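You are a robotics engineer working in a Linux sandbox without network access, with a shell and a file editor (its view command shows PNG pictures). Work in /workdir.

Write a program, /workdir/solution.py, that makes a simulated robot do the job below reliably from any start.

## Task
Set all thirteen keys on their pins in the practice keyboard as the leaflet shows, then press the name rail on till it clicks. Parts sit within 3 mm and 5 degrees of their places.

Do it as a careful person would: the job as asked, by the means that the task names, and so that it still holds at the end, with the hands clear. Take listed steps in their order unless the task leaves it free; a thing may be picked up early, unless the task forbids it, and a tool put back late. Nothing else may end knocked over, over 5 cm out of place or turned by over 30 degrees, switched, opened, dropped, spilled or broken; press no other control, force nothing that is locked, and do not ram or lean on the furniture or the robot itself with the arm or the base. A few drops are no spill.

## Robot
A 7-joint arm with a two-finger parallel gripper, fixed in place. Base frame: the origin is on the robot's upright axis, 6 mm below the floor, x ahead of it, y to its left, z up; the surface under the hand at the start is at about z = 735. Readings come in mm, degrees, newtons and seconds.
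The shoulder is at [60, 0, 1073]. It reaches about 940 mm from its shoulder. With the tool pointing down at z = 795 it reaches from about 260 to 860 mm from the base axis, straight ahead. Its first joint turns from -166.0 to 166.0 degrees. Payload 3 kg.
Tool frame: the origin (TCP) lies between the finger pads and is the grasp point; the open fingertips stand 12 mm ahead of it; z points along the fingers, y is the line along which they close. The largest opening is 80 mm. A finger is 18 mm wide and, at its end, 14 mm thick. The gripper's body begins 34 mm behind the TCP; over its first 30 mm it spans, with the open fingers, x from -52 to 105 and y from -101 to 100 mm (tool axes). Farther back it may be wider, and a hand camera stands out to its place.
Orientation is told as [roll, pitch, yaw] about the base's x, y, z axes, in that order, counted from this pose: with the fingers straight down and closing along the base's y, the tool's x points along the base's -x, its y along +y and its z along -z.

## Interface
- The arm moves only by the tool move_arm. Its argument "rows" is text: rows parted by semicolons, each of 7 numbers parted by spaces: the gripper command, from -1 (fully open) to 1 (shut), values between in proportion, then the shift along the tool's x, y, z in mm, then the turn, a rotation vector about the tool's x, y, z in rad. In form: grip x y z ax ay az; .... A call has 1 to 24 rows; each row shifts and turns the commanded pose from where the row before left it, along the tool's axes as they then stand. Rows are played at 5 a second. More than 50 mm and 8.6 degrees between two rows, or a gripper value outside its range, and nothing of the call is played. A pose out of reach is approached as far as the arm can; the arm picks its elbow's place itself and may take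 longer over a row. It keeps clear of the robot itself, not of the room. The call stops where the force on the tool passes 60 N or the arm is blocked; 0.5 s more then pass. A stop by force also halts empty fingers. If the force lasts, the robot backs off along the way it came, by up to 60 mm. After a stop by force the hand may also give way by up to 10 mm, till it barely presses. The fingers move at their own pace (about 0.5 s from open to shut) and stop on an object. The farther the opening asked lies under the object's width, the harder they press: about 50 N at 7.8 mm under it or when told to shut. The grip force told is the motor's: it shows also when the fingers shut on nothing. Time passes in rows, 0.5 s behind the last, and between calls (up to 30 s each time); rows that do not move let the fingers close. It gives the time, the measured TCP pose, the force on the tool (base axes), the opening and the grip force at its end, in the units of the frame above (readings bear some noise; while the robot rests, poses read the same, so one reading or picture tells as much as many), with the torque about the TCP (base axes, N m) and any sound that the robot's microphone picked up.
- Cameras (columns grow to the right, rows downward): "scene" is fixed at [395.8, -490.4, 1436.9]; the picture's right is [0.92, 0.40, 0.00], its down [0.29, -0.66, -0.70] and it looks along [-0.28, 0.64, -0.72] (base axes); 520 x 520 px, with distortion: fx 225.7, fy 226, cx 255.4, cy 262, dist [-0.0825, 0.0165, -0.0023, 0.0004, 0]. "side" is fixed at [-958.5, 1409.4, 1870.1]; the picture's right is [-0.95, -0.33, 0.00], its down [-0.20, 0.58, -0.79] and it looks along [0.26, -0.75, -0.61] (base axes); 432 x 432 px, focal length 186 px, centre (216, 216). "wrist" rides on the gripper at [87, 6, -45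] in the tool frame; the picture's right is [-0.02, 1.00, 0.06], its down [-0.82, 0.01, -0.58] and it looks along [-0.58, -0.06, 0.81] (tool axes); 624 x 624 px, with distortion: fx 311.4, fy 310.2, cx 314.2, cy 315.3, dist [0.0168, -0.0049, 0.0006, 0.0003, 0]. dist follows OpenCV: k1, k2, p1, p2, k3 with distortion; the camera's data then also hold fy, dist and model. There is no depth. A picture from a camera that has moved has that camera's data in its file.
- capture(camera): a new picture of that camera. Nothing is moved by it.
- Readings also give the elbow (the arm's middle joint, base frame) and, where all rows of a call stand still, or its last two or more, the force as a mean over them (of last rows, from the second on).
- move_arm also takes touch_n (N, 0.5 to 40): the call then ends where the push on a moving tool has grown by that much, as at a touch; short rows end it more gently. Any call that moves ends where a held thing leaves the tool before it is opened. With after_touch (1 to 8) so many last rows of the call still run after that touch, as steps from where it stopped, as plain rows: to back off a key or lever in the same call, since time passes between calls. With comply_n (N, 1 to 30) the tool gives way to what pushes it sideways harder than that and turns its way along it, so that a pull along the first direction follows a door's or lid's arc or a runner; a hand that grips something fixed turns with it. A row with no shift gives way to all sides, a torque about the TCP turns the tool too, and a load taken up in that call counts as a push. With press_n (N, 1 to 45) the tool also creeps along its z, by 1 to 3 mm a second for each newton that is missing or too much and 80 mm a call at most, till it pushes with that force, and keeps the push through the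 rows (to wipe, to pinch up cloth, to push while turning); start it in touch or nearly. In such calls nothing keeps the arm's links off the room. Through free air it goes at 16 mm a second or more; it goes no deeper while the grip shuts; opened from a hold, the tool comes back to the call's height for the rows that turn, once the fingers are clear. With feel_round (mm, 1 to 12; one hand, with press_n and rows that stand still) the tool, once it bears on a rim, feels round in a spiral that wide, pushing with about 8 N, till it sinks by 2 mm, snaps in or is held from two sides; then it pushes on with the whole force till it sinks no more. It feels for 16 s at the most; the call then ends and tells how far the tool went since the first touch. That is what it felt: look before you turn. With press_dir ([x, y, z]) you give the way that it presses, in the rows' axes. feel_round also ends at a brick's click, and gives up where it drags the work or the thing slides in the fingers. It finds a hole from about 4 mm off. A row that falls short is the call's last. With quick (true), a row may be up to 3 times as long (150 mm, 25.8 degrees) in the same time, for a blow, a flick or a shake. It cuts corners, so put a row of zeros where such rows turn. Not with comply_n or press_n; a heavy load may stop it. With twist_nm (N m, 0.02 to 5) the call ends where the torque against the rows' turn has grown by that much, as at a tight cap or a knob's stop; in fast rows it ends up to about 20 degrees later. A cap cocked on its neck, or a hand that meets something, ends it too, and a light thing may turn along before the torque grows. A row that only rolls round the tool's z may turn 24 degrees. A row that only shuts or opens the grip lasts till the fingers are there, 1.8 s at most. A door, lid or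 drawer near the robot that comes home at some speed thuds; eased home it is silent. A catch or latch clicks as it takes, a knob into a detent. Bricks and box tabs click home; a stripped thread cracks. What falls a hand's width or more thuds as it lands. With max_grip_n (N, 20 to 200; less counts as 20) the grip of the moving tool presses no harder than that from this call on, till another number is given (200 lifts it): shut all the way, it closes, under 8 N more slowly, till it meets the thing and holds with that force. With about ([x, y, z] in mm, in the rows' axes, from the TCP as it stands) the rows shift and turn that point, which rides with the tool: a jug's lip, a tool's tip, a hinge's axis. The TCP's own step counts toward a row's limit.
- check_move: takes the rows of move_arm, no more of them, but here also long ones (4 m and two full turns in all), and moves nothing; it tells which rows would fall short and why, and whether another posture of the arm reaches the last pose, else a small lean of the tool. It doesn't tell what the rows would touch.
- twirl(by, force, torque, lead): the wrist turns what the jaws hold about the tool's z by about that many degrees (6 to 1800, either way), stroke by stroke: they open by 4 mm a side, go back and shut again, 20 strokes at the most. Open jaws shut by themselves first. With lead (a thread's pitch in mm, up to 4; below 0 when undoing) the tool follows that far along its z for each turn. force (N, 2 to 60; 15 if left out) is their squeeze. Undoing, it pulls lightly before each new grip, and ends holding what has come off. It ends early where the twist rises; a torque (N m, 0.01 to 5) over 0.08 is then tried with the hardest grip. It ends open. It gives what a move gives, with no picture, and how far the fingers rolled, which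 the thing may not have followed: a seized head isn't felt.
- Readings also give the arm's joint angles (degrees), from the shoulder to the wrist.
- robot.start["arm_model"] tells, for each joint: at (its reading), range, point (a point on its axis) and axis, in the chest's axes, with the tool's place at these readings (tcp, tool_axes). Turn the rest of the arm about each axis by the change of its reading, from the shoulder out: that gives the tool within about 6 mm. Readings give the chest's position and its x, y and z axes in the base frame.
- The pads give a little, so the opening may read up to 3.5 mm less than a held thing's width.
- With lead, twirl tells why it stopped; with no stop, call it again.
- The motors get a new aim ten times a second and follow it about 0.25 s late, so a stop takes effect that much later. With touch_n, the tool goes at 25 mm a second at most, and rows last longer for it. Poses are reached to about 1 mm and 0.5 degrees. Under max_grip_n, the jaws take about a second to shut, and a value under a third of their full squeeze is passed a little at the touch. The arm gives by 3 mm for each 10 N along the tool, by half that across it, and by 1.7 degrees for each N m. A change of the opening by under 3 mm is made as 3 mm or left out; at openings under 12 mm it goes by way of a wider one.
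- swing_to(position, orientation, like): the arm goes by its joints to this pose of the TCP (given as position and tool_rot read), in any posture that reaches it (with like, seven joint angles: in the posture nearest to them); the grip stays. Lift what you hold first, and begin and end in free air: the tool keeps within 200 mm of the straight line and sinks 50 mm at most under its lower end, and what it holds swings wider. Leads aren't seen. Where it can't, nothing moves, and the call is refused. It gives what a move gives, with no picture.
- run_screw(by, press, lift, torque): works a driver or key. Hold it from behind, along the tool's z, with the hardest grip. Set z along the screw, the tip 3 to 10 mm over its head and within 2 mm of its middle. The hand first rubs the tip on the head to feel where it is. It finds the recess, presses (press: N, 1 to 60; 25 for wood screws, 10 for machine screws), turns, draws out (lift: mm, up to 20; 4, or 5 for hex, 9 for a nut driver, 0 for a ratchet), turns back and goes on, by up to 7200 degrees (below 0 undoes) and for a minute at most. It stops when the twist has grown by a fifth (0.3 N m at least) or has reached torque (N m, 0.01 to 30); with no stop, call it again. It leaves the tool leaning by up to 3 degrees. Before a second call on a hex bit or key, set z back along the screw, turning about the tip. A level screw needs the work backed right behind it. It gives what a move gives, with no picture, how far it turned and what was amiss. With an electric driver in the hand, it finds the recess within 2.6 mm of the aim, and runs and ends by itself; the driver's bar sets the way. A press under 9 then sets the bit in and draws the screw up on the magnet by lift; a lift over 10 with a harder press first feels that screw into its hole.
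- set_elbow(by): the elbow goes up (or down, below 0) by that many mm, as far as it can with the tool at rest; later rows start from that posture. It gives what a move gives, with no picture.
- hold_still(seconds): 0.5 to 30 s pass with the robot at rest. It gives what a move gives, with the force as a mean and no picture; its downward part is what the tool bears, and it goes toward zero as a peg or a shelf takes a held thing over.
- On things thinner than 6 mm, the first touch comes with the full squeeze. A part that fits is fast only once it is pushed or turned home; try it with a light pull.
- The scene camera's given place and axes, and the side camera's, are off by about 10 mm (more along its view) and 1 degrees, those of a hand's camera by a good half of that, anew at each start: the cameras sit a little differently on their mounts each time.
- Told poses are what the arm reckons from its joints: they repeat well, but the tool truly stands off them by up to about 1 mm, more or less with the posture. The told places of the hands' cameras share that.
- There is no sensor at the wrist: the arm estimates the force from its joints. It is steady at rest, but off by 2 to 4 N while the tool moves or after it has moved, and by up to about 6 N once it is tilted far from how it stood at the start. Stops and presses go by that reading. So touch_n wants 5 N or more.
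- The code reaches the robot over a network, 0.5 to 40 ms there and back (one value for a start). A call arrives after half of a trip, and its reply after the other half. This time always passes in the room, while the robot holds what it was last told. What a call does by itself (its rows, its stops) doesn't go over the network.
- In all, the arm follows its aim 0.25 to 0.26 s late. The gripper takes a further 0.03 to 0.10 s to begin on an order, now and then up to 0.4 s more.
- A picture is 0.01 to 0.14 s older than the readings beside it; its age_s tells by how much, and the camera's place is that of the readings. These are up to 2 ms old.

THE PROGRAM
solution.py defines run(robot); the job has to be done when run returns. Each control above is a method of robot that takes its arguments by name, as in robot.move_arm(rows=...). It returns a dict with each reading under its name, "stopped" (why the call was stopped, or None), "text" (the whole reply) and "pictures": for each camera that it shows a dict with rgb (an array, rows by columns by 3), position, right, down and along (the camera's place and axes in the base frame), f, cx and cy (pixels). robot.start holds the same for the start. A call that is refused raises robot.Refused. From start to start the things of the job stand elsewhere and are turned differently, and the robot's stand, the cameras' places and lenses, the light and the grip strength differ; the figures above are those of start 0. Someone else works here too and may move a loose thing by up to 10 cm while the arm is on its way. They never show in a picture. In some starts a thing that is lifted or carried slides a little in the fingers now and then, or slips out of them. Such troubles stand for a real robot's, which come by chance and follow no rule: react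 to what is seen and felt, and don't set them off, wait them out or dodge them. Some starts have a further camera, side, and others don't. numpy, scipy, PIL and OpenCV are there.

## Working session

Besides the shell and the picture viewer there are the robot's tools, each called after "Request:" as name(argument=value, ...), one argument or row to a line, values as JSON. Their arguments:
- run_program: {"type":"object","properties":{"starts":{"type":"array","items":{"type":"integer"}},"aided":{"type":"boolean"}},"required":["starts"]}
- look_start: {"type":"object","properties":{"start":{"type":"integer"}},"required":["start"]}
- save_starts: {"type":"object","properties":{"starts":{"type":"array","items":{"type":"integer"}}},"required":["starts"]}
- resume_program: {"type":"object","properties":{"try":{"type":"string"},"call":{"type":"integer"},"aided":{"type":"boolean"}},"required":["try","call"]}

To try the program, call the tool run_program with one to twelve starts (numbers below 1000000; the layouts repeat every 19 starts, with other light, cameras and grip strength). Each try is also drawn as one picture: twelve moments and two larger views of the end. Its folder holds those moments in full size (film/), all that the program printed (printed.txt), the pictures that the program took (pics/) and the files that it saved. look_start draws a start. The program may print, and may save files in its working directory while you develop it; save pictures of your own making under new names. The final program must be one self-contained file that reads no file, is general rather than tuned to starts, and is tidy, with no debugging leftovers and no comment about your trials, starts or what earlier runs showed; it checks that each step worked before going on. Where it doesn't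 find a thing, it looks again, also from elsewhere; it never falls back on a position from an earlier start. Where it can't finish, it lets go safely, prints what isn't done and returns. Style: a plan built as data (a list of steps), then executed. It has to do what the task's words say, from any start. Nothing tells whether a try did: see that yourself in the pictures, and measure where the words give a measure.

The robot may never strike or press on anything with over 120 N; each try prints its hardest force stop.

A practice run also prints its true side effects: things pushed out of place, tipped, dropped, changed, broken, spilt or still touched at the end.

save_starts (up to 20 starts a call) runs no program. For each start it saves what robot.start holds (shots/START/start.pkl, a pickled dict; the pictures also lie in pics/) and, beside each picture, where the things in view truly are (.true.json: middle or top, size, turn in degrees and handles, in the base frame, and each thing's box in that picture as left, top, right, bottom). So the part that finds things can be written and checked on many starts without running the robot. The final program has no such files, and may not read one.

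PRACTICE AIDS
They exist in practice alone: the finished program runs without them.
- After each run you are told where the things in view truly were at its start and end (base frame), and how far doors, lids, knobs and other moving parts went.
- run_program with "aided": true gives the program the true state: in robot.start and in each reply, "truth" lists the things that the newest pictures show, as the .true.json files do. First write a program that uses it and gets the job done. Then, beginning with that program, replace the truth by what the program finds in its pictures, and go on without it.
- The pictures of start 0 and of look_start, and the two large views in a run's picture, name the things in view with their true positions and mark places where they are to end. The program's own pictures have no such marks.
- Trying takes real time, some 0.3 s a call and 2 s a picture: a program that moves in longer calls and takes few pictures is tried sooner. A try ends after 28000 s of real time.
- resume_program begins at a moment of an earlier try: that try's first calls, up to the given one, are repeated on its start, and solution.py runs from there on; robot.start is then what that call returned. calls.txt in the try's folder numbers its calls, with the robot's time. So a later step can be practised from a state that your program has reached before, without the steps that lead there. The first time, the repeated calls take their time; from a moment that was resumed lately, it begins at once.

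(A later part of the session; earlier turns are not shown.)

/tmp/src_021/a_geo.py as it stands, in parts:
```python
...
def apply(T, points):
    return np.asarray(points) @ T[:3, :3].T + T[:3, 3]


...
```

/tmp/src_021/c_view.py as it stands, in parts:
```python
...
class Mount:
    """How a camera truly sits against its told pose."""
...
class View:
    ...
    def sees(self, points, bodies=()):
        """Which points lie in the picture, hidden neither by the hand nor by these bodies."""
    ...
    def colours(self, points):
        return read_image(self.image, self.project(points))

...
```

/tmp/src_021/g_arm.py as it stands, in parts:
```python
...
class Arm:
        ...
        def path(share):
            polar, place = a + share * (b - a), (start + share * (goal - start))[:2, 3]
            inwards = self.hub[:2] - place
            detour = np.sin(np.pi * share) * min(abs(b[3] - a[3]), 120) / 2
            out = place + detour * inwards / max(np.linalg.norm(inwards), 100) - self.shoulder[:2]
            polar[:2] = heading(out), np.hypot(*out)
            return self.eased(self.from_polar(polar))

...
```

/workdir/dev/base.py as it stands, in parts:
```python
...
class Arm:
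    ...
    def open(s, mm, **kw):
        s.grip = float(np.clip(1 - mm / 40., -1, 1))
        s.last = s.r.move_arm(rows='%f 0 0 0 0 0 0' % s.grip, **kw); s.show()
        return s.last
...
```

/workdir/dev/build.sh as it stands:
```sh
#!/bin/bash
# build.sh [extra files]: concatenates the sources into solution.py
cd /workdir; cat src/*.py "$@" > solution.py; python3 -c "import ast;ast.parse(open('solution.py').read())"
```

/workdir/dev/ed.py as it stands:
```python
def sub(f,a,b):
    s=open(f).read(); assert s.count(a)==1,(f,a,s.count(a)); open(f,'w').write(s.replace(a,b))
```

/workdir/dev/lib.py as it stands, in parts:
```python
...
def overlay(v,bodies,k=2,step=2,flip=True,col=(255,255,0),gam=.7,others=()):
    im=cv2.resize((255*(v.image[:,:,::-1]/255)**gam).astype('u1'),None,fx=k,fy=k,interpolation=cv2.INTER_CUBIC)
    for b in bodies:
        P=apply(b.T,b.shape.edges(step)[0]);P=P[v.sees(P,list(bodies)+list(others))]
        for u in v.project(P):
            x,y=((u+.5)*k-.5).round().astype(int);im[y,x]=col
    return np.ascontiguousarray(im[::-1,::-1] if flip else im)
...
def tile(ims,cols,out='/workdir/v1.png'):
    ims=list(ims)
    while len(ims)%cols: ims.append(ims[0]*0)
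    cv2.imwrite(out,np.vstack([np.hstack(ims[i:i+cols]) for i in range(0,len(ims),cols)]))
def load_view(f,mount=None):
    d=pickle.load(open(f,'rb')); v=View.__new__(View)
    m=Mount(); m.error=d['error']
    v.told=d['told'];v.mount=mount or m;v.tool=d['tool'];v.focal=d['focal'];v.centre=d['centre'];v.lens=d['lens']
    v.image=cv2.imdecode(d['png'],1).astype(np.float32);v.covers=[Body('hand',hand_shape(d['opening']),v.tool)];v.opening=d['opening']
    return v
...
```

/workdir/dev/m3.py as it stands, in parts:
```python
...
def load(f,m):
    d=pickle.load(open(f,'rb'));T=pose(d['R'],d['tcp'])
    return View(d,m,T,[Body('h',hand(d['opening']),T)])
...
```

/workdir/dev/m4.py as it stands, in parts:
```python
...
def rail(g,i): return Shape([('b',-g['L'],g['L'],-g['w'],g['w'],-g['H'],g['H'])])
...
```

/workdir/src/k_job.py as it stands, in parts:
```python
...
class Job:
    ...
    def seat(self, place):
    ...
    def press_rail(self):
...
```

```bash
cd /workdir && cat src/k_job.py
```

```text
# ---------------------------------------------------------------- the job

HOVER = 30.0  # above its seat, a part clears the keyboard at this height
PIN_HEIGHT = 17.5  # and the pins at this one
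KEY_NUDGES = [(0, 0), (0, 0), (0.6, 0), (-0.6, 0), (0, 0.9), (0, -0.9)]
RAIL_NUDGES = [(0, 0), (0, -1.2), (0, 1.2), (1.2, 0), (-1.2, 0), (0, -2.2), (0, 2.2)]
SEATED = (2, 2.8, 2.5, 2, 4, 1.5)  # limits for a part's misfit
ON_ITS_PINS = (2.6, 2.8, 10, 3.5, 4, 1.5)
ATTEMPTS = 16


class Job:
    """The steps of the plan, and the handling that they share."""

    def __init__(self, robot):
        self.arm = Arm(robot)
        self.eye = Eye(self.arm)
        self.bench = self.planner = None
        self.move = self.held = None  # the move under way, and its part in the tool's frame
        self.trouble_at = None

    # ---- handling

    def travel(self, tool):
        self.arm.travel(tool, self.planner.travel_height(tool, self.held), 35 if self.held else 45)
        return self.eye.shoot()

    def holds(self):
        return -4.5 < self.arm.opening - self.move.grip.width < 2

    def turned(self):
        """How far the held part has turned between the pads."""
        return abs(twist_of(self.held.T @ self.move.grip.T)[4])

    def approach(self, move):
        """Comes down over the part, looking on the way. Gives the tool's pose on it, or None if it lies otherwise."""
        arm, part, name = self.arm, move.part, move.part.name
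        on_part, self.trouble_at = inverse(part.T) @ move.tool, part.place
        arm.asked = 80
        view = self.travel(arm.eased(raised(move.tool, 95)))
        if not self.bench.track(part, [view]):
            raise Setback(f"{name} is no longer where it was")
        if name in NATURALS and part.T[2, 2] > 0.8:
            self.bench.identify([part], [view])
        if part.name != name or np.linalg.norm((part.T @ on_part - move.tool)[:3, 3]) > 3:
            return None
        arm.set_opening(move.opening)
        arm.slide(backed_off(part.T @ on_part, 45 if stands(part) else move.grip.depth + 16))
        in_sight = self.planner.hidden(part, arm.aim, self.bench.others(part)) < 0.4
        if in_sight and not self.bench.track(part, [self.eye.shoot()]):
            raise Setback(f"{name} is no longer where it was")
        return part.T @ on_part

    def pick(self, move):
        """Lifts the part. Gives False where it does not lie as planned for."""
        arm, part, tool = self.arm, move.part, self.approach(move)
        if tool is None:
            return False
        if not arm.feel(tool, pace=5, touch=7):
            raise Setback(f"the hand met something beside {part.name}")
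        arm.set_opening(0)
        self.move = move
        if not self.holds():
            raise Setback(f"the fingers did not close on {part.name}")
        self.bench.loose.remove(part)
        self.held = part.at(inverse(move.grip.T))
        arm.slide(backed_off(arm.aim, 30), pace=10, rest=0)
        return True

    def drag(self, move):
        """Draws the part over the board under the shut fingertips."""
        arm, part, way = self.arm, move.part, pose(place=move.goal[:3, 3] - move.part.place)
        tool = self.approach(move._replace(opening=0))
        if tool is not None:
            arm.feel(raised(tool, -8), pace=2)
            arm.play([arm.aim] * 5 + arm.straight(arm.aim, way @ arm.aim, 10), press_n=8)
            arm.ease_off()
            part.T, arm.asked = way @ part.T, 80
            self.bench.search_round(part.place)

    def find_held(self, views):
        if not self.holds():
            raise Setback(f"{self.held.name} has slipped out")
        return find_in_fingers(self.held, views, self.bench.keyboard)

    def glance_at_held(self, view):
        """Finds how the part sits in the fingers now. Gives False where the pictures do not tell.

        Edges behind the part can pass for its own, so a slide must also show from higher up.
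        """
        held, sureness = self.find_held([view])
        if sureness < LIKELY or differ(held, self.held, 2.5):
            self.arm.slide(self.arm.eased(raised(self.arm.aim, 40)), pace=20)
            held, sureness = self.find_held([view, self.eye.shoot()])
        if sureness > LIKELY:
            self.held = held
        return sureness > LIKELY

    def tool_for(self, T):
        """The tool's pose that has the held part at this pose."""
        return T @ inverse(self.held.T)

    def let_go(self):
        """Opens the fingers and rises. The part then counts as loose where it was let go."""
        part = self.move.part
        part.T = self.arm.pose @ self.held.T
        self.bench.loose.append(part)
        self.held, self.trouble_at = None, part.place
        self.arm.set_opening(self.move.grip.width + 8)
        self.arm.slide(backed_off(self.arm.aim, 45), pace=15, rest=0)

    def put_down(self, goal):
        """Sets the held part down. One that has turned too far for the arm rights itself as it lands."""
        arm, floor = self.arm, self.held.at(goal).corners[:, 2].min()
        balanced = stands(self.held.at(goal)) and self.held.name != "rail"  # finer than a picture can tell

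        def landing():
            tool = self.tool_for(goal)
            if not balanced and self.planner.allows(tool, self.move.grip, self.bench.others()):
                return tool
            if stands(self.held.at(goal)) and self.turned() > 1.5:
                raise Setback(f"{self.held.name} has turned in the fingers")
            return goal @ self.move.grip.T

        def above(gap):
            tool = landing()
            return raised(tool, floor + gap - self.held.at(tool @ self.held.T).corners[:, 2].min())

        self.glance_at_held(self.travel(above(60)))
        arm.slide(above(12), pace=20)
        self.glance_at_held(self.eye.shoot())
        arm.feel(above(8), raised(landing(), -1), pace=2)
        self.let_go()

    def sight_seat(self, view):
        """Measures the held part and the frame in one picture."""
        if not self.glance_at_held(view):
            raise Setback(f"{self.held.name} is not to be made out in the fingers")
        if not self.bench.track_frame(view, [self.held.at(view.tool @ self.held.T)]):
            self.bench.find_frame_again()
            return False
        return True

    def lies_level(self, seat, height):
        """Whether a picture shows the held part level, and no higher than this above the seat."""
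        held, sureness = self.find_held([self.eye.shoot()])
        miss = twist_of(inverse(seat) @ self.arm.pose @ held.T)
        return sureness > LIKELY and miss[2] < height and abs(miss[3]) < 2

    def insert(self, place):
        """Lowers the held part onto its pins or pegs and lets go."""
        bench, arm = self.bench, self.arm
        release = inverse(bench.seat(place)) @ self.move.goal
        way_round = shift(z=-release[2, 3]) @ release
        arm.clicked = False
        aside = 0.25 if place == "high C" else 0.9 if place in NATURALS else 0.0

        def tool_at(height, x=0.0, y=0.0):
            return self.tool_for(bench.seat(place) @ shift(x, y, height) @ way_round)

        if not any(self.sight_seat(self.travel(tool_at(75))) for _ in range(3)):
            raise Setback("the key frame is not to be made out")
        unhindered = None  # the part on the tool before a descent on which nothing was felt
        for x, y in RAIL_NUDGES if place == "rail" else KEY_NUDGES:
            arm.slide(tool_at(HOVER, x + aside, y), pace=20, rest=2)
            if not self.sight_seat(self.eye.shoot()):
                raise Setback("the key frame has moved")
            if self.turned() > 10:
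                raise Setback(f"{place} has turned in the fingers")
            tips = apply(inverse(self.held.T), lattice([-9, 9], [0], [FINGERTIP]))
            planned = apply(self.move.grip.T, lattice([-9, 9], [0], [FINGERTIP]))
            height = release[2, 3] + (place != "rail") * (planned[:, 2].min() - tips[:, 2].min())
            free = arm.feel(tool_at(HOVER - 3, x + aside, y), tool_at(PIN_HEIGHT + 2, x + aside, y),
                            tool_at(PIN_HEIGHT, x, y), tool_at(height, x, y), pace=3, touch=10)
            proven = free and unhindered and not differ(unhindered, self.held, 1.5)
            if proven or self.lies_level(bench.seat(place) @ way_round, max(height + 2.5, 6)):
                return self.let_go()
            unhindered = free and self.held
            arm.slide(raised(arm.aim, HOVER), pace=10)
        raise Setback(f"{place} does not go onto its pins")

    def press(self, part, y, forces):
        """Presses with the shut fingers on a part in the frame, this far along it, harder till it clicks."""
        arm = self.arm
        spot = apply(part.T, [part.shape.discs[-1][1][0] if part.shape.discs else 0, y, part.shape.most[2]])
        tools = [pose(place=spot + FINGERTIP * UP) @ turn(z=heading(part.T[:, 0]) + flip) @ POINTING_DOWN
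                 for flip in (0, 180)]
        tool = min(tools, key=lambda tool: abs(arm.to_polar(tool)[3] - 30))
        arm.asked = 0
        arm.travel(raised(tool, 10), self.planner.travel_height(tool))
        arm.feel(raised(tool, -10), pace=2)
        for force in forces:
            arm.play([], rest=10, press_n=force)
            if arm.clicked:
                break
        arm.ease_off()

    def keyboard_views(self, x):
        """Two pictures of the keyboard from either side of this x, with the frame fitted anew."""
        bench, views = self.bench, []
        self.arm.asked = 80
        riders = [(part, inverse(bench.frame.T) @ part.T) for part in bench.loose if bench.in_frame(part)]
        for aside in (-55, 55, -55, 55, -55, 55):
            tool = bench.frame.T @ shift(x + 0.6 * aside, -25, 155) @ turn(z=90 + aside / 4) @ POINTING_DOWN
            views.append(self.travel(self.arm.eased(tool)))
            if not bench.track_frame(views[-1], bench.loose):
                bench.find_frame_again()
                views = []
            for part, T in riders:
                part.T = bench.frame.T @ T
            if len(views) == 2:
                return views
        raise Setback("the key frame is not to be made out")

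    def misfit(self, place, part, views):
        """Fits a part in the frame anew. Gives its pose against its seat as a twist, or None."""
        bench = self.bench
        seat = bench.seat(place) @ turn(z=180 * (place == "rail" and part.T[:3, 0] @ bench.seat(place)[:3, 0] < 0))
        guesses = [part.at(seat @ shift(z=z) @ turn(x=tilt))
                   for z, tilt in ((0, 0), (4, 0), (4, 2), (4, -2), (7, 0), (10, 4), (10, -4), (15, 0))]
        found, sureness = best_fit(guesses + [part], views, bench.others(part),
                                   (2, 1.5, 1, 0.7), (1, 2, 3, 2, 0.4, 0.5), favour=1.2)
        if sureness < LIKELY or place in SHARPS and max(cap_brightness(found, views)) > 0.9 * bench.grey:
            return None
        part.T = found.T
        return twist_of(inverse(seat) @ found.T)

    def accept(self, place, part, views):
        """Counts a loose part as fitted if the views show it on its seat. Gives its misfit."""
        miss = self.misfit(place, part, views)
        if miss is not None and (np.abs(miss) < (ON_ITS_PINS if place == "rail" else SEATED)).all():
            self.bench.loose.remove(part)
            self.bench.fitted[place], part.T = part, seat_of(place, self.bench.scale)
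        return miss

    def settle(self, place, part):
        """Checks that a part that was let go sits on its seat, and helps it down if it hangs."""
        x = seat_of(place, self.bench.scale)[0, 3]
        miss = self.accept(place, part, self.keyboard_views(x))
        if place not in self.bench.fitted and miss is not None and (np.abs(miss) < ON_ITS_PINS).all():
            self.press(part, -5, [10])
            self.accept(place, part, self.keyboard_views(x))
        return place in self.bench.fitted

    def recheck(self, place, views):
        """Looks whether a fitted part still sits on its seat. Gives its misfit."""
        part = self.bench.fitted.pop(place)
        part.T = self.bench.seat(place)
        self.bench.loose.append(part)
        return self.accept(place, part, views)

    def recover(self, afresh):
        """After a setback: puts back what is held, backs off and looks how things lie, there or all afresh."""
        arm, bench = self.arm, self.bench
        if self.held and self.holds():
            self.put_down(self.move.goal if stands(self.move.part) else self.move.part.T)
        else:
            if self.held:
                self.held, self.trouble_at = None, arm.pose[:3, 3]
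            arm.set_opening(arm.opening + 6)
            arm.slide(arm.eased(raised(arm.aim, 60)), pace=15)
        if afresh:
            bench.loose = list(filter(stands, bench.loose))
        if self.trouble_at is not None:
            bench.search_round(self.trouble_at)
        self.survey()

    def advance(self, place):
        """Does the next move that brings a part nearer to this place."""
        bench, name = self.bench, "sharp" if place in SHARPS else place
        parts = [part for part in bench.loose if part.name == name]
        if not parts:
            raise Setback(f"{name} is not to be seen")
        if any(np.linalg.norm(part.place - bench.seat(place)[:3, 3]) < 12 and self.settle(place, part)
               for part in parts):
            return
        strays = [part for part in bench.loose if bench.in_frame(part)]
        if strays:
            parts = [max(strays, key=lambda part: part.place[2])]
            place = place if len(strays) == 1 and parts[0].name == name else None
        moves = [move for part in parts
                 if place and (move := self.planner.seating(part, place, bench.others(part)))]
        if moves:
            move = min(moves, key=lambda move: move.grip.cost)
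            if self.pick(move):
                self.insert(place)
                if not self.settle(place, move.part):
                    raise Setback(f"{place} has not come to rest on its seat")
        else:
            move = self.planner.preparing(parts[0], place)
            if not move.grip.width:
                self.drag(move)
            elif self.pick(move):
                self.put_down(move.goal)

    # ---- steps

    def measure(self):
        self.bench = Bench(self.eye)
        self.planner = Planner(self.arm, self.bench)

    def survey(self):
        self.bench.survey()

    def seat(self, place):
        setbacks = 0
        for _ in range(ATTEMPTS):
            try:
                if setbacks:
                    self.recover(afresh=setbacks % 3 == 0)
                self.advance(place)
                setbacks = 0
            except Setback as setback:
                print(f"{place}: {setback}")
                setbacks += 1
            if place in self.bench.fitted:
                return
        raise Setback(f"{place} could not be seated")

    def check_keys(self):
        """Looks over all keys, and seats again any that has been disturbed."""
        for side in (-1, 1):
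            views = self.keyboard_views(45 * side)
            for place in NATURALS + SHARPS:
                if seat_of(place, 1)[0, 3] * side > 0:
                    self.recheck(place, views)
        for place in NATURALS + SHARPS:
            if place not in self.bench.fitted:
                self.bench.search_round(self.bench.frame.place)
                self.seat(place)

    def press_rail(self):
        for y in (0, -100, 100, 0, -50, 50):
            self.press(self.bench.fitted["rail"].at(self.bench.seat("rail")), y * self.bench.scale, [20, 32, 45])
            miss = self.recheck("rail", self.keyboard_views(0))
            if "rail" not in self.bench.fitted:
                self.seat("rail")
            elif self.arm.clicked and miss[2] + 2 * abs(miss[3]) < 1.4:
                return
        raise Setback("the rail has not clicked home")

    def withdraw(self):
        """Sets down what may still be held, and lifts the hand clear."""
        arm = self.arm
        if self.held and self.holds():
            try:
                self.put_down(self.move.goal if stands(self.move.part) else self.move.part.T)
            except Setback:
                arm.feel(raised(arm.aim, self.bench.level + FINGERTIP - arm.aim[2, 3]), touch=8)
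                arm.set_opening(arm.opening + 8)
        arm.play(arm.straight(arm.aim, arm.eased(raised(arm.aim, max(TABLE_GUESS + 250 - arm.aim[2, 3], 0)))))


PLAN = [("measure",), ("survey",),
        *[("seat", key) for key in NATURALS + SHARPS],
        ("check_keys",), ("seat", "rail"), ("press_rail",)]


def run(robot):
    job = Job(robot)
    for number, (action, *arguments) in enumerate(PLAN):
        try:
            getattr(job, action)(*arguments)
        except Setback as setback:
            print(f"Stopped: {setback}. Not done:", "; ".join(" ".join(step) for step in PLAN[number:]))
            break
    job.withdraw()
```

```bash
cd /workdir && cat dev/lib.py | head -80; ls runs/022_start46 | head; ls runs/022_start46/pics | head -8; python3 -c "
import json
d=json.load(open('shots/5/pics/000_scene.true.json')) if __import__('os').path.exists('shots/5/pics/000_scene.true.json') else None
print(str(d)[:1500])"; ls shots/5 shots/5/pics
```

```text
import pickle,sys,glob,time,json
sys.path.insert(0,'/workdir/dev')
for f in sorted(glob.glob('/workdir/src/*.py')): exec(compile(open(f).read(),f,'exec'))
from survey2 import truth
np.set_printoptions(suppress=True,precision=2,linewidth=170)
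def overlay(v,bodies,k=2,step=2,flip=True,col=(255,255,0),gam=.7,others=()):
    im=cv2.resize((255*(v.image[:,:,::-1]/255)**gam).astype('u1'),None,fx=k,fy=k,interpolation=cv2.INTER_CUBIC)
    for b in bodies:
        P=apply(b.T,b.shape.edges(step)[0]);P=P[v.sees(P,list(bodies)+list(others))]
        for u in v.project(P):
            x,y=((u+.5)*k-.5).round().astype(int);im[y,x]=col
    return np.ascontiguousarray(im[::-1,::-1] if flip else im)
def tool_of(d): return pose(Rotation.from_euler('xyz',d['tool_rot'],degrees=True).as_matrix(),d['position'])@POINTING_DOWN
def tile(ims,cols,out='/workdir/v1.png'):
    ims=list(ims)
    while len(ims)%cols: ims.append(ims[0]*0)
    cv2.imwrite(out,np.vstack([np.hstack(ims[i:i+cols]) for i in range(0,len(ims),cols)]))
def load_view(f,mount=None):
    d=pickle.load(open(f,'rb')); v=View.__new__(View)
    m=Mount(); m.error=d['error']
    v.told=d['told'];v.mount=mount or m;v.tool=d['tool'];v.focal=d['focal'];v.centre=d['centre'];v.lens=d['lens']
    v.image=cv2.imdecode(d['png'],1).astype(np.float32);v.covers=[Body('hand',hand_shape(d['opening']),v.tool)];v.opening=d['opening']
    return v
def load_run(r):
    F,s,err,told=pickle.load(open(r+'/cal.pkl','rb')); m=Mount(); m.error=err
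    return F,s,[load_view(f,m) for f in sorted(glob.glob(r+'/v*.pkl'))]
NAMES={'red':'C','orange':'D','yellow':'E','green':'F','teal':'G','blue':'A','purple':'B','wide':'high C','sharp':'sharp','name':'rail'}
def true_bodies(th,s):
    sh=part_shapes(s);out=[]
    for x in th:
        n=NAMES.get(x['name'].split()[0])
        if n:
            b=Body(n,sh[n],shift(*x['centre'])@turn(z=x['yaw']-(90 if n=='rail' else 0)));b.tilt=x['tilt'];out.append(b)
    return out
class FakeRobot:
    class Refused(Exception): pass
def load_state(f):
    d=pickle.load(open(f,'rb'))
    arm=Arm.__new__(Arm);arm.model=d['model'];arm.chest=d['chest'];arm.shoulder=arm.chest+arm.model['point'][0];arm.aim=d['aim'];arm.asked=d['asked']
    eye=Eye.__new__(Eye);eye.arm=arm;eye.mount=Mount();eye.mount.error=d['error'];eye.told=d['told']
    b=Bench.__new__(Bench);b.eye=eye;b.scale=d['scale'];b.frame=Body('frame',frame_shape(b.scale),d['frame']);b.layout=d['layout'];b.level=d['level'];b.grey=d['grey'];b.shapes=part_shapes(b.scale)
    b.loose=[];b.name_costs={}
    for n,T,c in d['loose']:
        p=Body(n,b.shapes[n],T);b.loose.append(p);b.name_costs[p]=c
    b.fitted={k:Body(n,b.shapes[n],T) for k,(n,T) in d['fitted'].items()}
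    arm.hub=apply(b.layout,[0,-30,0])
    return arm,b,d['place']
def setup(run,call,view=None):
    arm,b,place=load_state('runs/%s/s%04d.pkl'%(run,call));pl=Planner(arm,b)
    if view is not None:
        it=itertools.cycle([load_view('runs/%s/v%03d.pkl'%(run,n)) for n in (view,view+1,view+2)]);b.look=lambda *a:next(it)
    return arm,b,pl,place
def rel(b,p): return twist_of(inverse(b.frame.T)@p.T).round(1)
cal.pkl
calls.txt
film
film.png
pics
printed.txt
s0082.pkl
s0106.pkl
s0130.pkl
s0159.pkl
000_scene.json
000_scene.png
000_side.json
000_side.png
000_wrist.json
000_wrist.png
003_wrist.json
003_wrist.png
{'time_s': 0.0, 'things': [{'name': 'key frame', 'centre': [274.0, 562.0, 780.0], 'size': [229.0, 274.0, 70.0], 'yaw': -43.0, 'tilt': 0, 'foot_top_z': [745.0, 815.0], 'box': [208, 228, 325, 360]}, {'name': 'red dot key', 'centre': [459.0, 387.0, 756.0], 'size': [22.0, 239.0, 22.0], 'yaw': -43.0, 'tilt': 0, 'foot_top_z': [745.0, 767.0], 'box': [148, 255, 163, 357]}, {'name': 'orange dot key', 'centre': [50.0, 764.0, 756.0], 'size': [22.0, 239.0, 22.0], 'yaw': -43.0, 'tilt': 0, 'foot_top_z': [745.0, 767.0], 'box': [367, 230, 401, 328]}, {'name': 'yellow dot key', 'centre': [138.0, 664.0, 756.0], 'size': [22.0, 239.0, 22.0], 'yaw': -38.0, 'tilt': 0, 'foot_top_z': [745.0, 767.0], 'box': [312, 232, 347, 329]}, {'name': 'green dot key', 'centre': [395.0, 463.0, 756.0], 'size': [22.0, 239.0, 22.0], 'yaw': 139.0, 'tilt': 0, 'foot_top_z': [745.0, 767.0], 'box': [187, 256, 208, 359]}, {'name': 'teal dot key', 'centre': [559.0, 294.0, 756.0], 'size': [22.0, 239.0, 22.0], 'yaw': -43.0, 'tilt': 0, 'foot_top_z': [745.0, 767.0], 'box': [90, 262, 108, 365]}, {'name': 'blue dot key', 'centre': [495.0, 353.0, 756.0], 'size': [22.0, 239.0, 22.0], 'yaw': -43.0, 'tilt': 0, 'foot_top_z':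 [745.0, 767.0], 'box': [128, 257, 141, 361]}, {'name': 'purple dot key', 'centre': [-15.0, 825.0, 756.0], 'size': [22.0, 239.0, 22.0], 'yaw': -43.0, 'tilt': 0, 'foot_top_z': [745.0, 767.0], 'box': [399, 227, 434, 323]}, {'name': 'wide red dot key', 'centre': [85.0, 732.0, 756.0], 'size': [22.0, 239.0, 22.0], 'yaw'
shots/5:
pics
start.pkl

shots/5/pics:
000_scene.json
000_scene.png
000_scene.true.json
000_side.json
000_side.png
000_side.true.json
000_wrist.json
000_wrist.png
000_wrist.true.json
```

```bash
cd /workdir && python3 - <<'E'
import json
for s in (5,46,48):
    d=json.load(open(f'shots/{s}/pics/000_scene.true.json'))
    print([ (t['name'],t['centre'],t['size'],t['yaw'],t['tilt']) for t in d['things'] if not any(w in t['name'] for w in ('dot key','sharp'))])
E
```

```text
[('key frame', [274.0, 562.0, 780.0], [229.0, 274.0, 70.0], -43.0, 0), ('name rail', [343.0, 238.0, 756.0], [229.0, 22.0, 28.0], 148.0, 90), ('keyboard project board', [249.0, 535.0, 741.0], [867.0, 348.0, 8.0], -43.0, 0)]
[('key frame', [397.0, 537.0, 761.0], [215.0, 258.0, 65.0], -42.0, 0), ('name rail', [537.0, 147.0, 739.0], [215.0, 21.0, 26.0], -38.0, 90)]
[('key frame', [517.0, 322.0, 776.0], [228.0, 274.0, 69.0], -70.0, 0), ('name rail', [443.0, -47.0, 752.0], [228.0, 22.0, 28.0], 88.0, 90)]
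```

```bash
cd /workdir && cat > dev/leaf.py <<'E'
exec(open('dev/lib.py').read())
ims=[]
runs=sys.argv[1:]
for r in runs:
    F,s,err,told=pickle.load(open(r+'/cal.pkl','rb')); m=Mount(); m.error=err
    vs=[load_view(f,m) for f in sorted(glob.glob(r+'/v*.pkl'))[:22]]
    # plane behind the board
    xs=np.arange(-450,450,1.5); zs=np.arange(260,-10,-1.5)
    g=np.array([[x,200+0.25*z,z] for z in zs for x in xs])
    P=apply(F,g)
    best=max(vs,key=lambda v:v.sees(P[::50]).mean())
    im=best.colours(P).reshape(len(zs),len(xs),3)[:,:,::-1].astype('u1').copy()
    cv2.putText(im,r[-7:],(5,15),0,.5,(0,255,255),1)
    ims.append(im)
tile(ims,2)
E
python3 dev/leaf.py runs/022_*
```

```text
(no output)
```

View /workdir/v1.png

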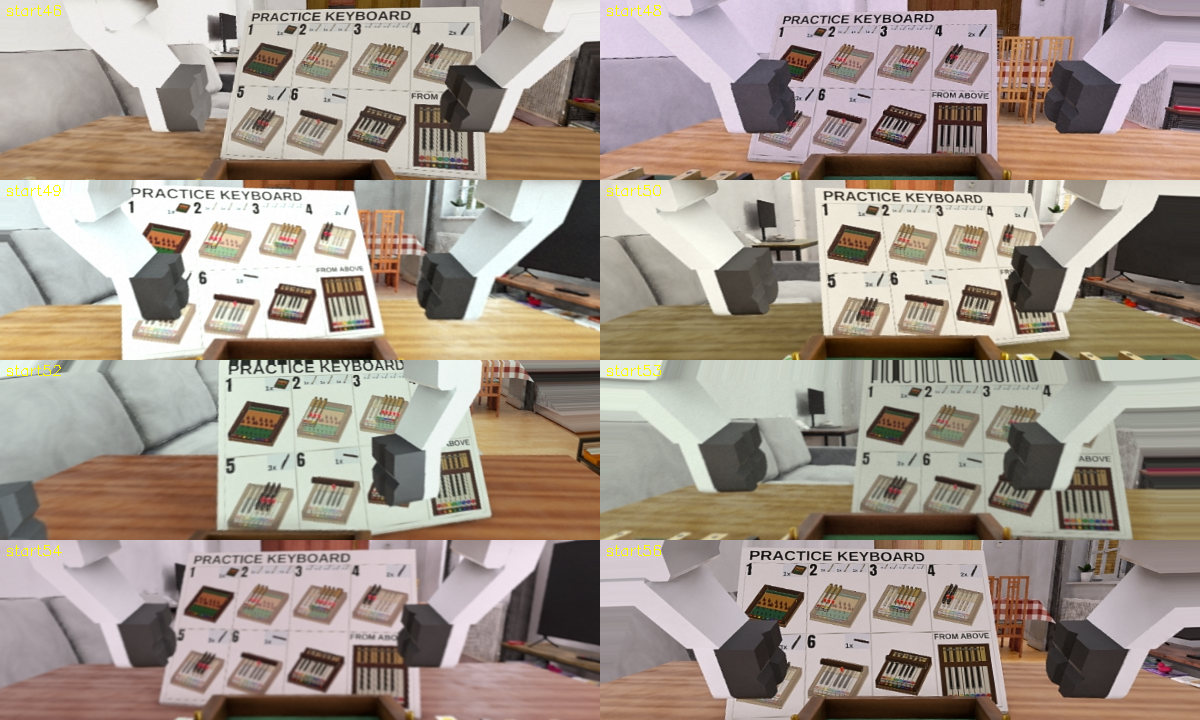

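```bash
cd /workdir && python3 dev/leaf.py runs/021_start{28,43,44,45,69,84} runs/020_start{41,42,47,55} ; ls runs | head -60 | tr '\n' ' '
```

```text
002_start0 003_start4 004_start4 009_start10 009_start12 009_start14 009_start4 009_start8 009_start9 010_start1 011_start1 012_start1 013_start1 014_start1 015_start1 016_start0 016_start3 016_start4 016_start9 017_start0 017_start21 017_start24 017_start25 017_start26 017_start27 017_start29 017_start4 018_start21 019_start0 019_start25 019_start27 019_start30 019_start31 019_start32 019_start33 019_start34 019_start35 019_start36 019_start37 020_start31 020_start35 020_start39 020_start40 020_start41 020_start42 020_start47 020_start55 021_start28 021_start31 021_start43 021_start44 021_start45 021_start51 021_start69 021_start84 022_start46 022_start48 022_start49 022_start50 022_start52 
```

View /workdir/v1.png

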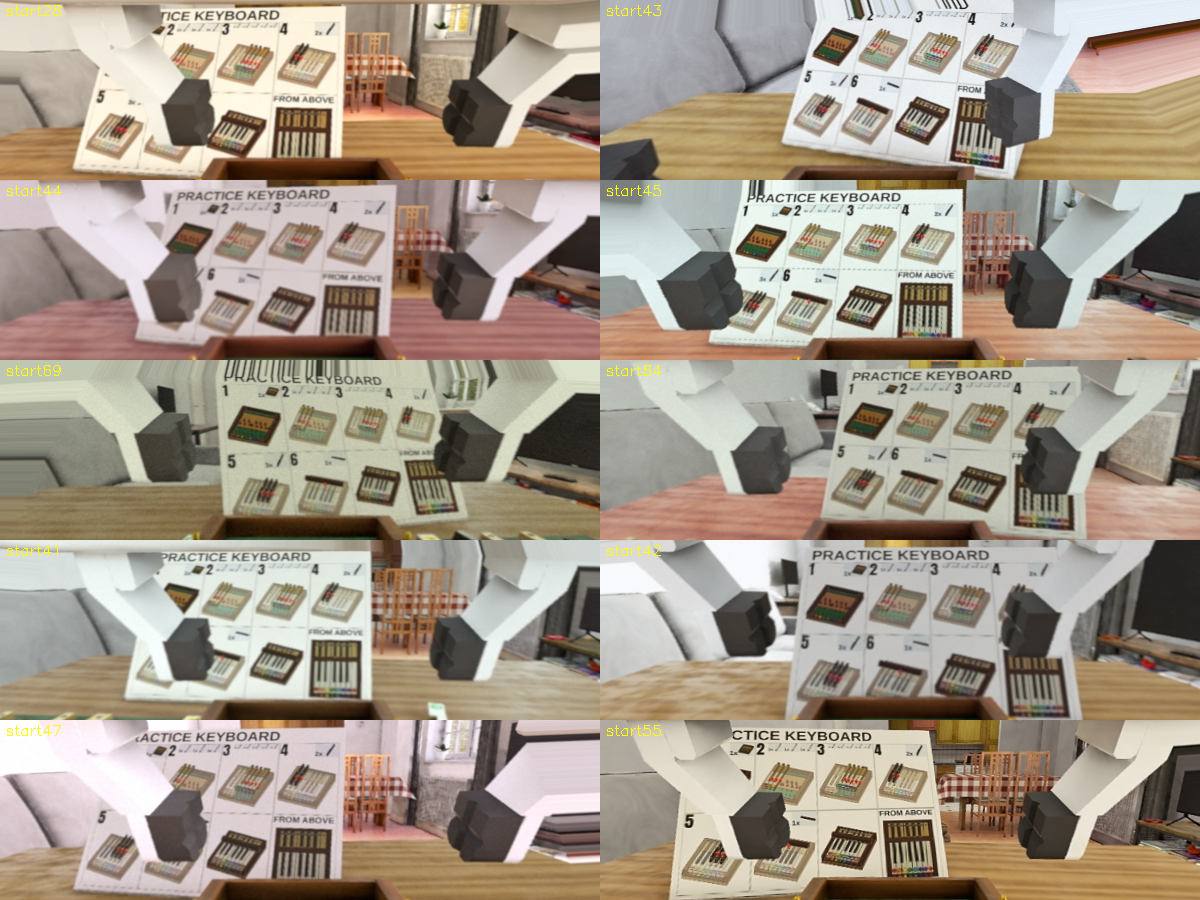

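```bash
cd /workdir && cat > dev/railv.py <<'E'
exec(open('dev/lib.py').read())
ims=[]
for r in sys.argv[1:]:
    F,s,err,told=pickle.load(open(r+'/cal.pkl','rb')); m=Mount(); m.error=err
    v=load_view(sorted(glob.glob(r+'/v*.pkl'))[-1],m)
    im=overlay(v,[],k=1)[150:450,100:524].copy()
    cv2.putText(im,r[-7:],(5,15),0,.5,(0,255,255),1)
    ims.append(im)
tile(ims,3)
E
python3 dev/railv.py runs/022_*; for r in runs/022_*; do echo $r; tail -n 25 $r/printed.txt | grep -i "rail" | tail -n 2 | cut -c1-250; done
```

```text
runs/022_start46
runs/022_start48
runs/022_start49
runs/022_start50
runs/022_start52
runs/022_start53
runs/022_start54
runs/022_start56
```

View /workdir/v1.png

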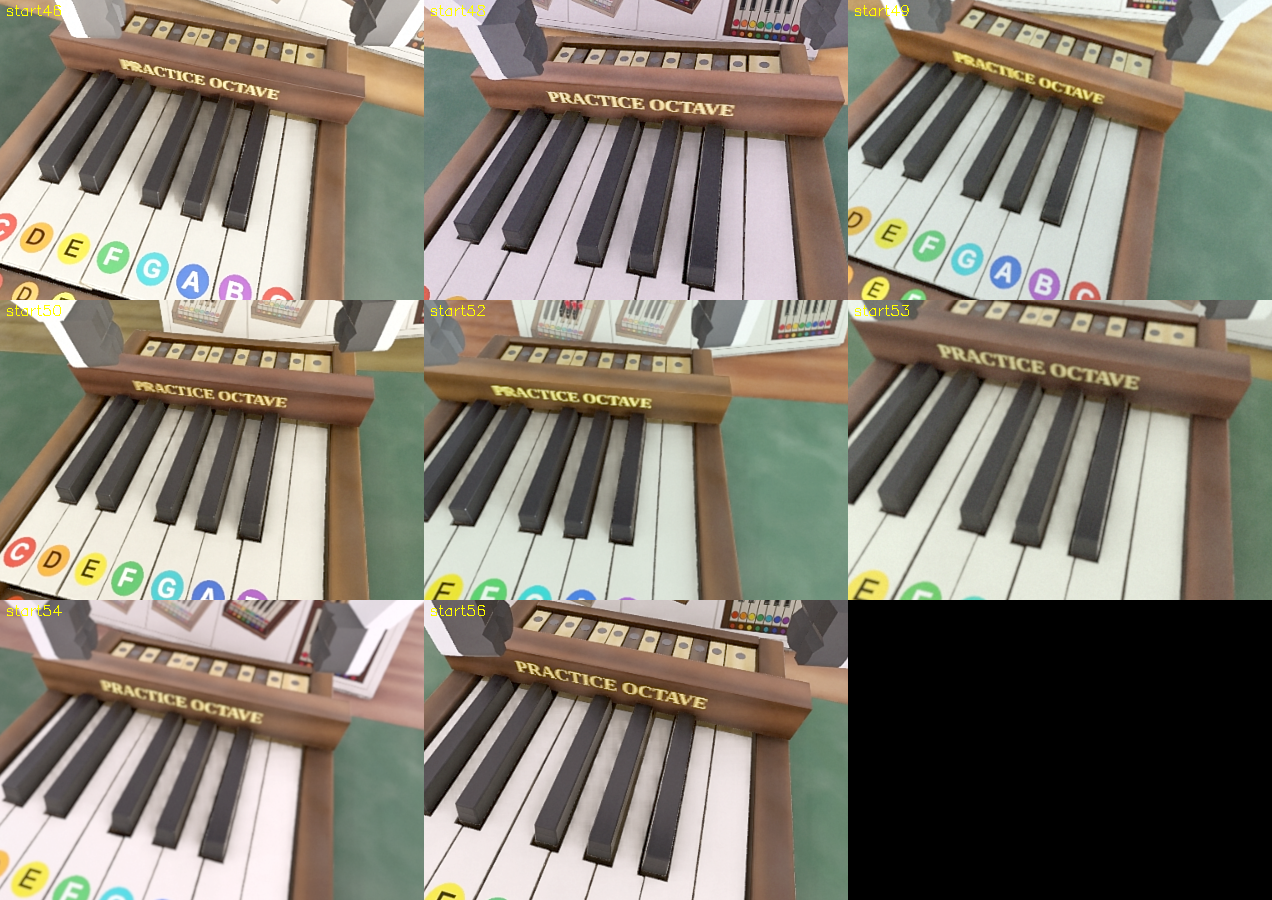

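```bash
cd /workdir && rm -rf /tmp/src_022 && cp -r src /tmp/src_022 && dev/build.sh && awk 'length>120{print FILENAME": "FNR": "length}' solution.py; python3 -m pyflakes solution.py 2>&1 | head; python3 - <<'E'
import ast,re,collections
s=open('/workdir/solution.py').read();t=ast.parse(s)
names=set()
for n in ast.walk(t):
    if isinstance(n,(ast.FunctionDef,ast.ClassDef)): names.add(n.name)
    if isinstance(n,ast.Name) and isinstance(n.ctx,ast.Store): names.add(n.id)
    if isinstance(n,ast.Attribute) and isinstance(n.ctx,ast.Store): names.add(n.attr)
    if isinstance(n,ast.arg): names.add(n.arg)
c=collections.Counter(re.findall(r'\w+',s))
print([n for n in names if c[n]<2])
print([l for l in s.splitlines() if re.search(r'truth|open\(|pickle|debug|start \d|trial|print\(',l)])
E
cat dev/dbg.py dev/dbg2.py | head -120
```

```text
python3.13: No module named pyflakes
['placed']
['                print(f"{place}: {setback}")', '            print(f"Stopped: {setback}. Not done:", "; ".join(" ".join(step) for step in PLAN[number:]))']


import pickle, time
_n = [0]
_shoot = Eye.shoot
def shoot(self):
    v = _shoot(self)
    pickle.dump(dict(told=v.told, focal=v.focal, centre=v.centre, lens=v.lens, png=cv2.imencode('.png', v.image.astype('u1'))[1], tool=v.tool, opening=self.arm.opening, error=self.mount.error, time=self.arm.state['time']), open('v%03d.pkl' % _n[0], 'wb'))
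    v.number = _n[0]; print('   [view %d]' % _n[0]); _n[0] += 1
    return v
Eye.shoot = shoot
_play = Arm.play
_known = {'stopped', 'text', 'time', 'position', 'tool_rot', 'force', 'torque', 'opening', 'gripper_force', 'joint angles', 'elbow', "joints allow a turn about the tool's z of", 'chest position', 'chest axes', 'truth', 'pictures', 'mean force'}
def play(self, poses, rest=0, **o):
    poses = list(poses); goal = poses[-1] if poses else self.aim
    r = _play(self, poses, rest, **o); l = self.state
    print('      . t%.1f n%d' % (l['time'], len(poses)), o or '', l['position'], 'err', twist_of(inverse(goal) @ self.pose).round(1).tolist(), 'F', l['force'], 'op', l['opening'], l['gripper_force'], 'J', [int(j) for j in l['joint angles']], l['stopped'] or '', {k: v for k, v in l.items() if k not in _known} or '')
    return r
Arm.play = play
np.set_printoptions(suppress=True, precision=2, linewidth=170)

def _wrap(cls, name, show):
    f = getattr(cls, name)
    def g(self, *a, **k):
        t = time.time(); r = f(self, *a, **k); x = show(self, r, *a, **k)
        if x is not None: print(name, *x, '(%.1fs)' % (time.time() - t))
        return r
    setattr(cls, name, g)
def _tw(T): return twist_of(T).round(1).tolist()
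def _cal(self, r, eye):
    pickle.dump((self.frame.T, self.scale, eye.mount.error, eye.told), open('cal.pkl', 'wb'))
    return 'mount', _tw(eye.mount.error), 'frame', _tw(self.frame.T), round(self.scale, 4), 'grey', round(self.grey)
_wrap(Bench, '__init__', _cal)
_wrap(Bench, 'take_stock', lambda s, r, *v: ('missing', s.missing(), [(p.name, [int(x) for x in twist_of(inverse(s.layout) @ p.T)]) for p in s.loose]))
_wrap(Job, 'glance_at_held', lambda s, r, v: (r, twist_of(shift(z=-9) @ s.held.T @ s.move.grip.T @ shift(z=9)), 'sure %.2f' % judge(s.held.at(v.tool @ s.held.T), [v], s.bench.keyboard)[0]))
_tf = Bench.track_frame
def track_frame(self, view, held=()):
    T = self.frame.T; sh = fit(Body('', joined([self.frame.at(np.eye(4)), *self.fitted.values()]), T), [view], held, (3, 2, 1.5, 1, 0.7, 0.7), ON_THE_BOARD)[1]
    r = _tf(self, view, held); print('track_frame', r, twist_of(inverse(T) @ self.frame.T), 'share %.2f' % sh); return r
Bench.track_frame = track_frame
_tr = Bench.track
def track(self, part, views):
    T = part.T; r = _tr(self, part, views); print('track', part.name, r, twist_of(inverse(T) @ part.T), 'sure %.2f' % judge(part, views, self.others(part))[0]); return r
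Bench.track = track
_pick = Job.pick
def pick(self, m):
    print('PICK', m.part.name, 'grip', _tw(m.grip.T), 'w %.1f d %.1f cost %.1f op %.1f' % (m.grip.width, m.grip.depth, m.grip.cost, m.opening), 'polar', self.arm.to_polar(m.tool).round(), 'goal', _tw(inverse(self.bench.layout) @ m.goal))
    return _pick(self, m)
Job.pick = pick
_adv = Job.advance
def advance(self, place):
    b = self.bench
    print('ADVANCE', place, 'call', self.arm.robot.count, 'view', _n[0])
    pickle.dump(dict(frame=b.frame.T, layout=b.layout, scale=b.scale, level=b.level, grey=b.grey, loose=[(p.name, p.T, b.name_costs.get(p)) for p in b.loose], fitted={k: (p.name, p.T) for k, p in b.fitted.items()}, error=self.eye.mount.error, told=self.eye.told, place=place, aim=self.arm.aim, asked=self.arm.asked, model=self.arm.model, chest=self.arm.chest), open('s%04d.pkl' % self.arm.robot.count, 'wb'))
    return _adv(self, place)
Job.advance = advance
_wrap(Planner, 'preparing', lambda *a: ())
_se = Arm.straighten_elbow
def straighten_elbow(self):
    j = self.state['joint angles']; _se(self)
    if self.state['joint angles'] != j: print('      swing', j, self.state['joint angles'])
Arm.straighten_elbow = straighten_elbow
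_truth, _all = [], []
def _true(body):
    if not _truth: return ''
    t = min(_truth, key=lambda t: np.linalg.norm(np.array(t.get('centre', [0, 0, 0])) - body.place))
    return 'TRUE %s d %s tilt %s' % (t['name'], (np.array(t['centre']) - body.place) @ body.T[:3, :3], t.get('tilt'))
_mf = Job.misfit
def misfit(self, place, part, views):
    r = _mf(self, place, part, views); print('inspect', place, r, 'sure %.2f' % judge(part, views, self.bench.others(part))[0], _true(part)); return r
Job.misfit = misfit
_ins, _lg = Job.insert, Job.let_go
def insert(self, place):
    self.placing = place
    try: return _ins(self, place)
    finally: self.placing = None
Job.insert = insert
def let_go(self):
    if getattr(self, 'placing', None): print('insert', self.placing, twist_of(inverse(self.bench.seat(self.placing)) @ self.arm.pose @ self.held.T))
    return _lg(self)
Job.let_go = let_go
_wrap(Job, 'drag', lambda s, r, m: (m.part.name, _tw(inverse(s.bench.layout) @ m.goal)))
_wrap(Job, 'press', lambda s, r, part, y, f: (part.name, y, f, s.arm.clicked))
class _Robot:
    def __init__(self, r): self.r, self.count, self.start, self.Refused = r, 0, r.start, r.Refused
    def __getattr__(self, k):
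        def f(**a):
            self.count += 1
            r = getattr(self.r, k)(**a)
            if r.get('truth'): _truth[:] = r['truth']; _all.append((self.count, _n[0], r['truth']))
            return r
        return f
_run = run
def run(robot):
    t = time.time()
    try: _run(_Robot(robot))
    except Exception:
        import traceback; print('CRASH', traceback.format_exc())
    pickle.dump(_all, open('truth.pkl', 'wb'))
    print('END real %.0f' % (time.time() - t)); print('\n' * 3000)
_wrap(Job, 'find_held', lambda s, r, v: (len(v), twist_of(shift(z=-9) @ r[0].T @ s.move.grip.T @ shift(z=9)), 'sure %.2f' % r[1], _true(r[0].at(v[-1].tool @ r[0].T))))
```

```bash
cd /workdir && python3 - <<'E'
exec(open('dev/ed.py').read())
sub('src/k_job.py','''    def seat(self, place):
        setbacks = 0
''','''    def seat(self, place):
        """Works at a place till the pictures show its part seated there."""
        setbacks = 0
''')
sub('src/k_job.py','''    def press_rail(self):
''','''    def press_rail(self):
        """Presses along the rail till it has clicked and is seen to be down at both ends."""
''')
sub('src/k_job.py','''PLAN = [("measure",), ("survey",),
''','''# The leaflet's order: the naturals from the left, the two sharps, the three sharps, the rail.
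PLAN = [("measure",), ("survey",),
''')
sub('src/k_job.py','''        except Setback as setback:
            print(f"Stopped: {setback}. Not done:"''','''        except Exception as trouble:
            print(f"Stopped: {trouble}. Not done:"''')
E
dev/build.sh && tail -n 22 solution.py && cp solution.py /tmp/final_023.py && df -h /workdir | tail -1
```

```text
                self.put_down(self.move.goal if stands(self.move.part) else self.move.part.T)
            except Setback:
                arm.feel(raised(arm.aim, self.bench.level + FINGERTIP - arm.aim[2, 3]), touch=8)
                arm.set_opening(arm.opening + 8)
        arm.play(arm.straight(arm.aim, arm.eased(raised(arm.aim, max(TABLE_GUESS + 250 - arm.aim[2, 3], 0)))))


# The leaflet's order: the naturals from the left, the two sharps, the three sharps, the rail.
PLAN = [("measure",), ("survey",),
        *[("seat", key) for key in NATURALS + SHARPS],
        ("check_keys",), ("seat", "rail"), ("press_rail",)]


def run(robot):
    job = Job(robot)
    for number, (action, *arguments) in enumerate(PLAN):
        try:
            getattr(job, action)(*arguments)
        except Exception as trouble:
            print(f"Stopped: {trouble}. Not done:", "; ".join(" ".join(step) for step in PLAN[number:]))
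            break
    job.withdraw()
/dev/vda        252G   11G   71G  14% /
```

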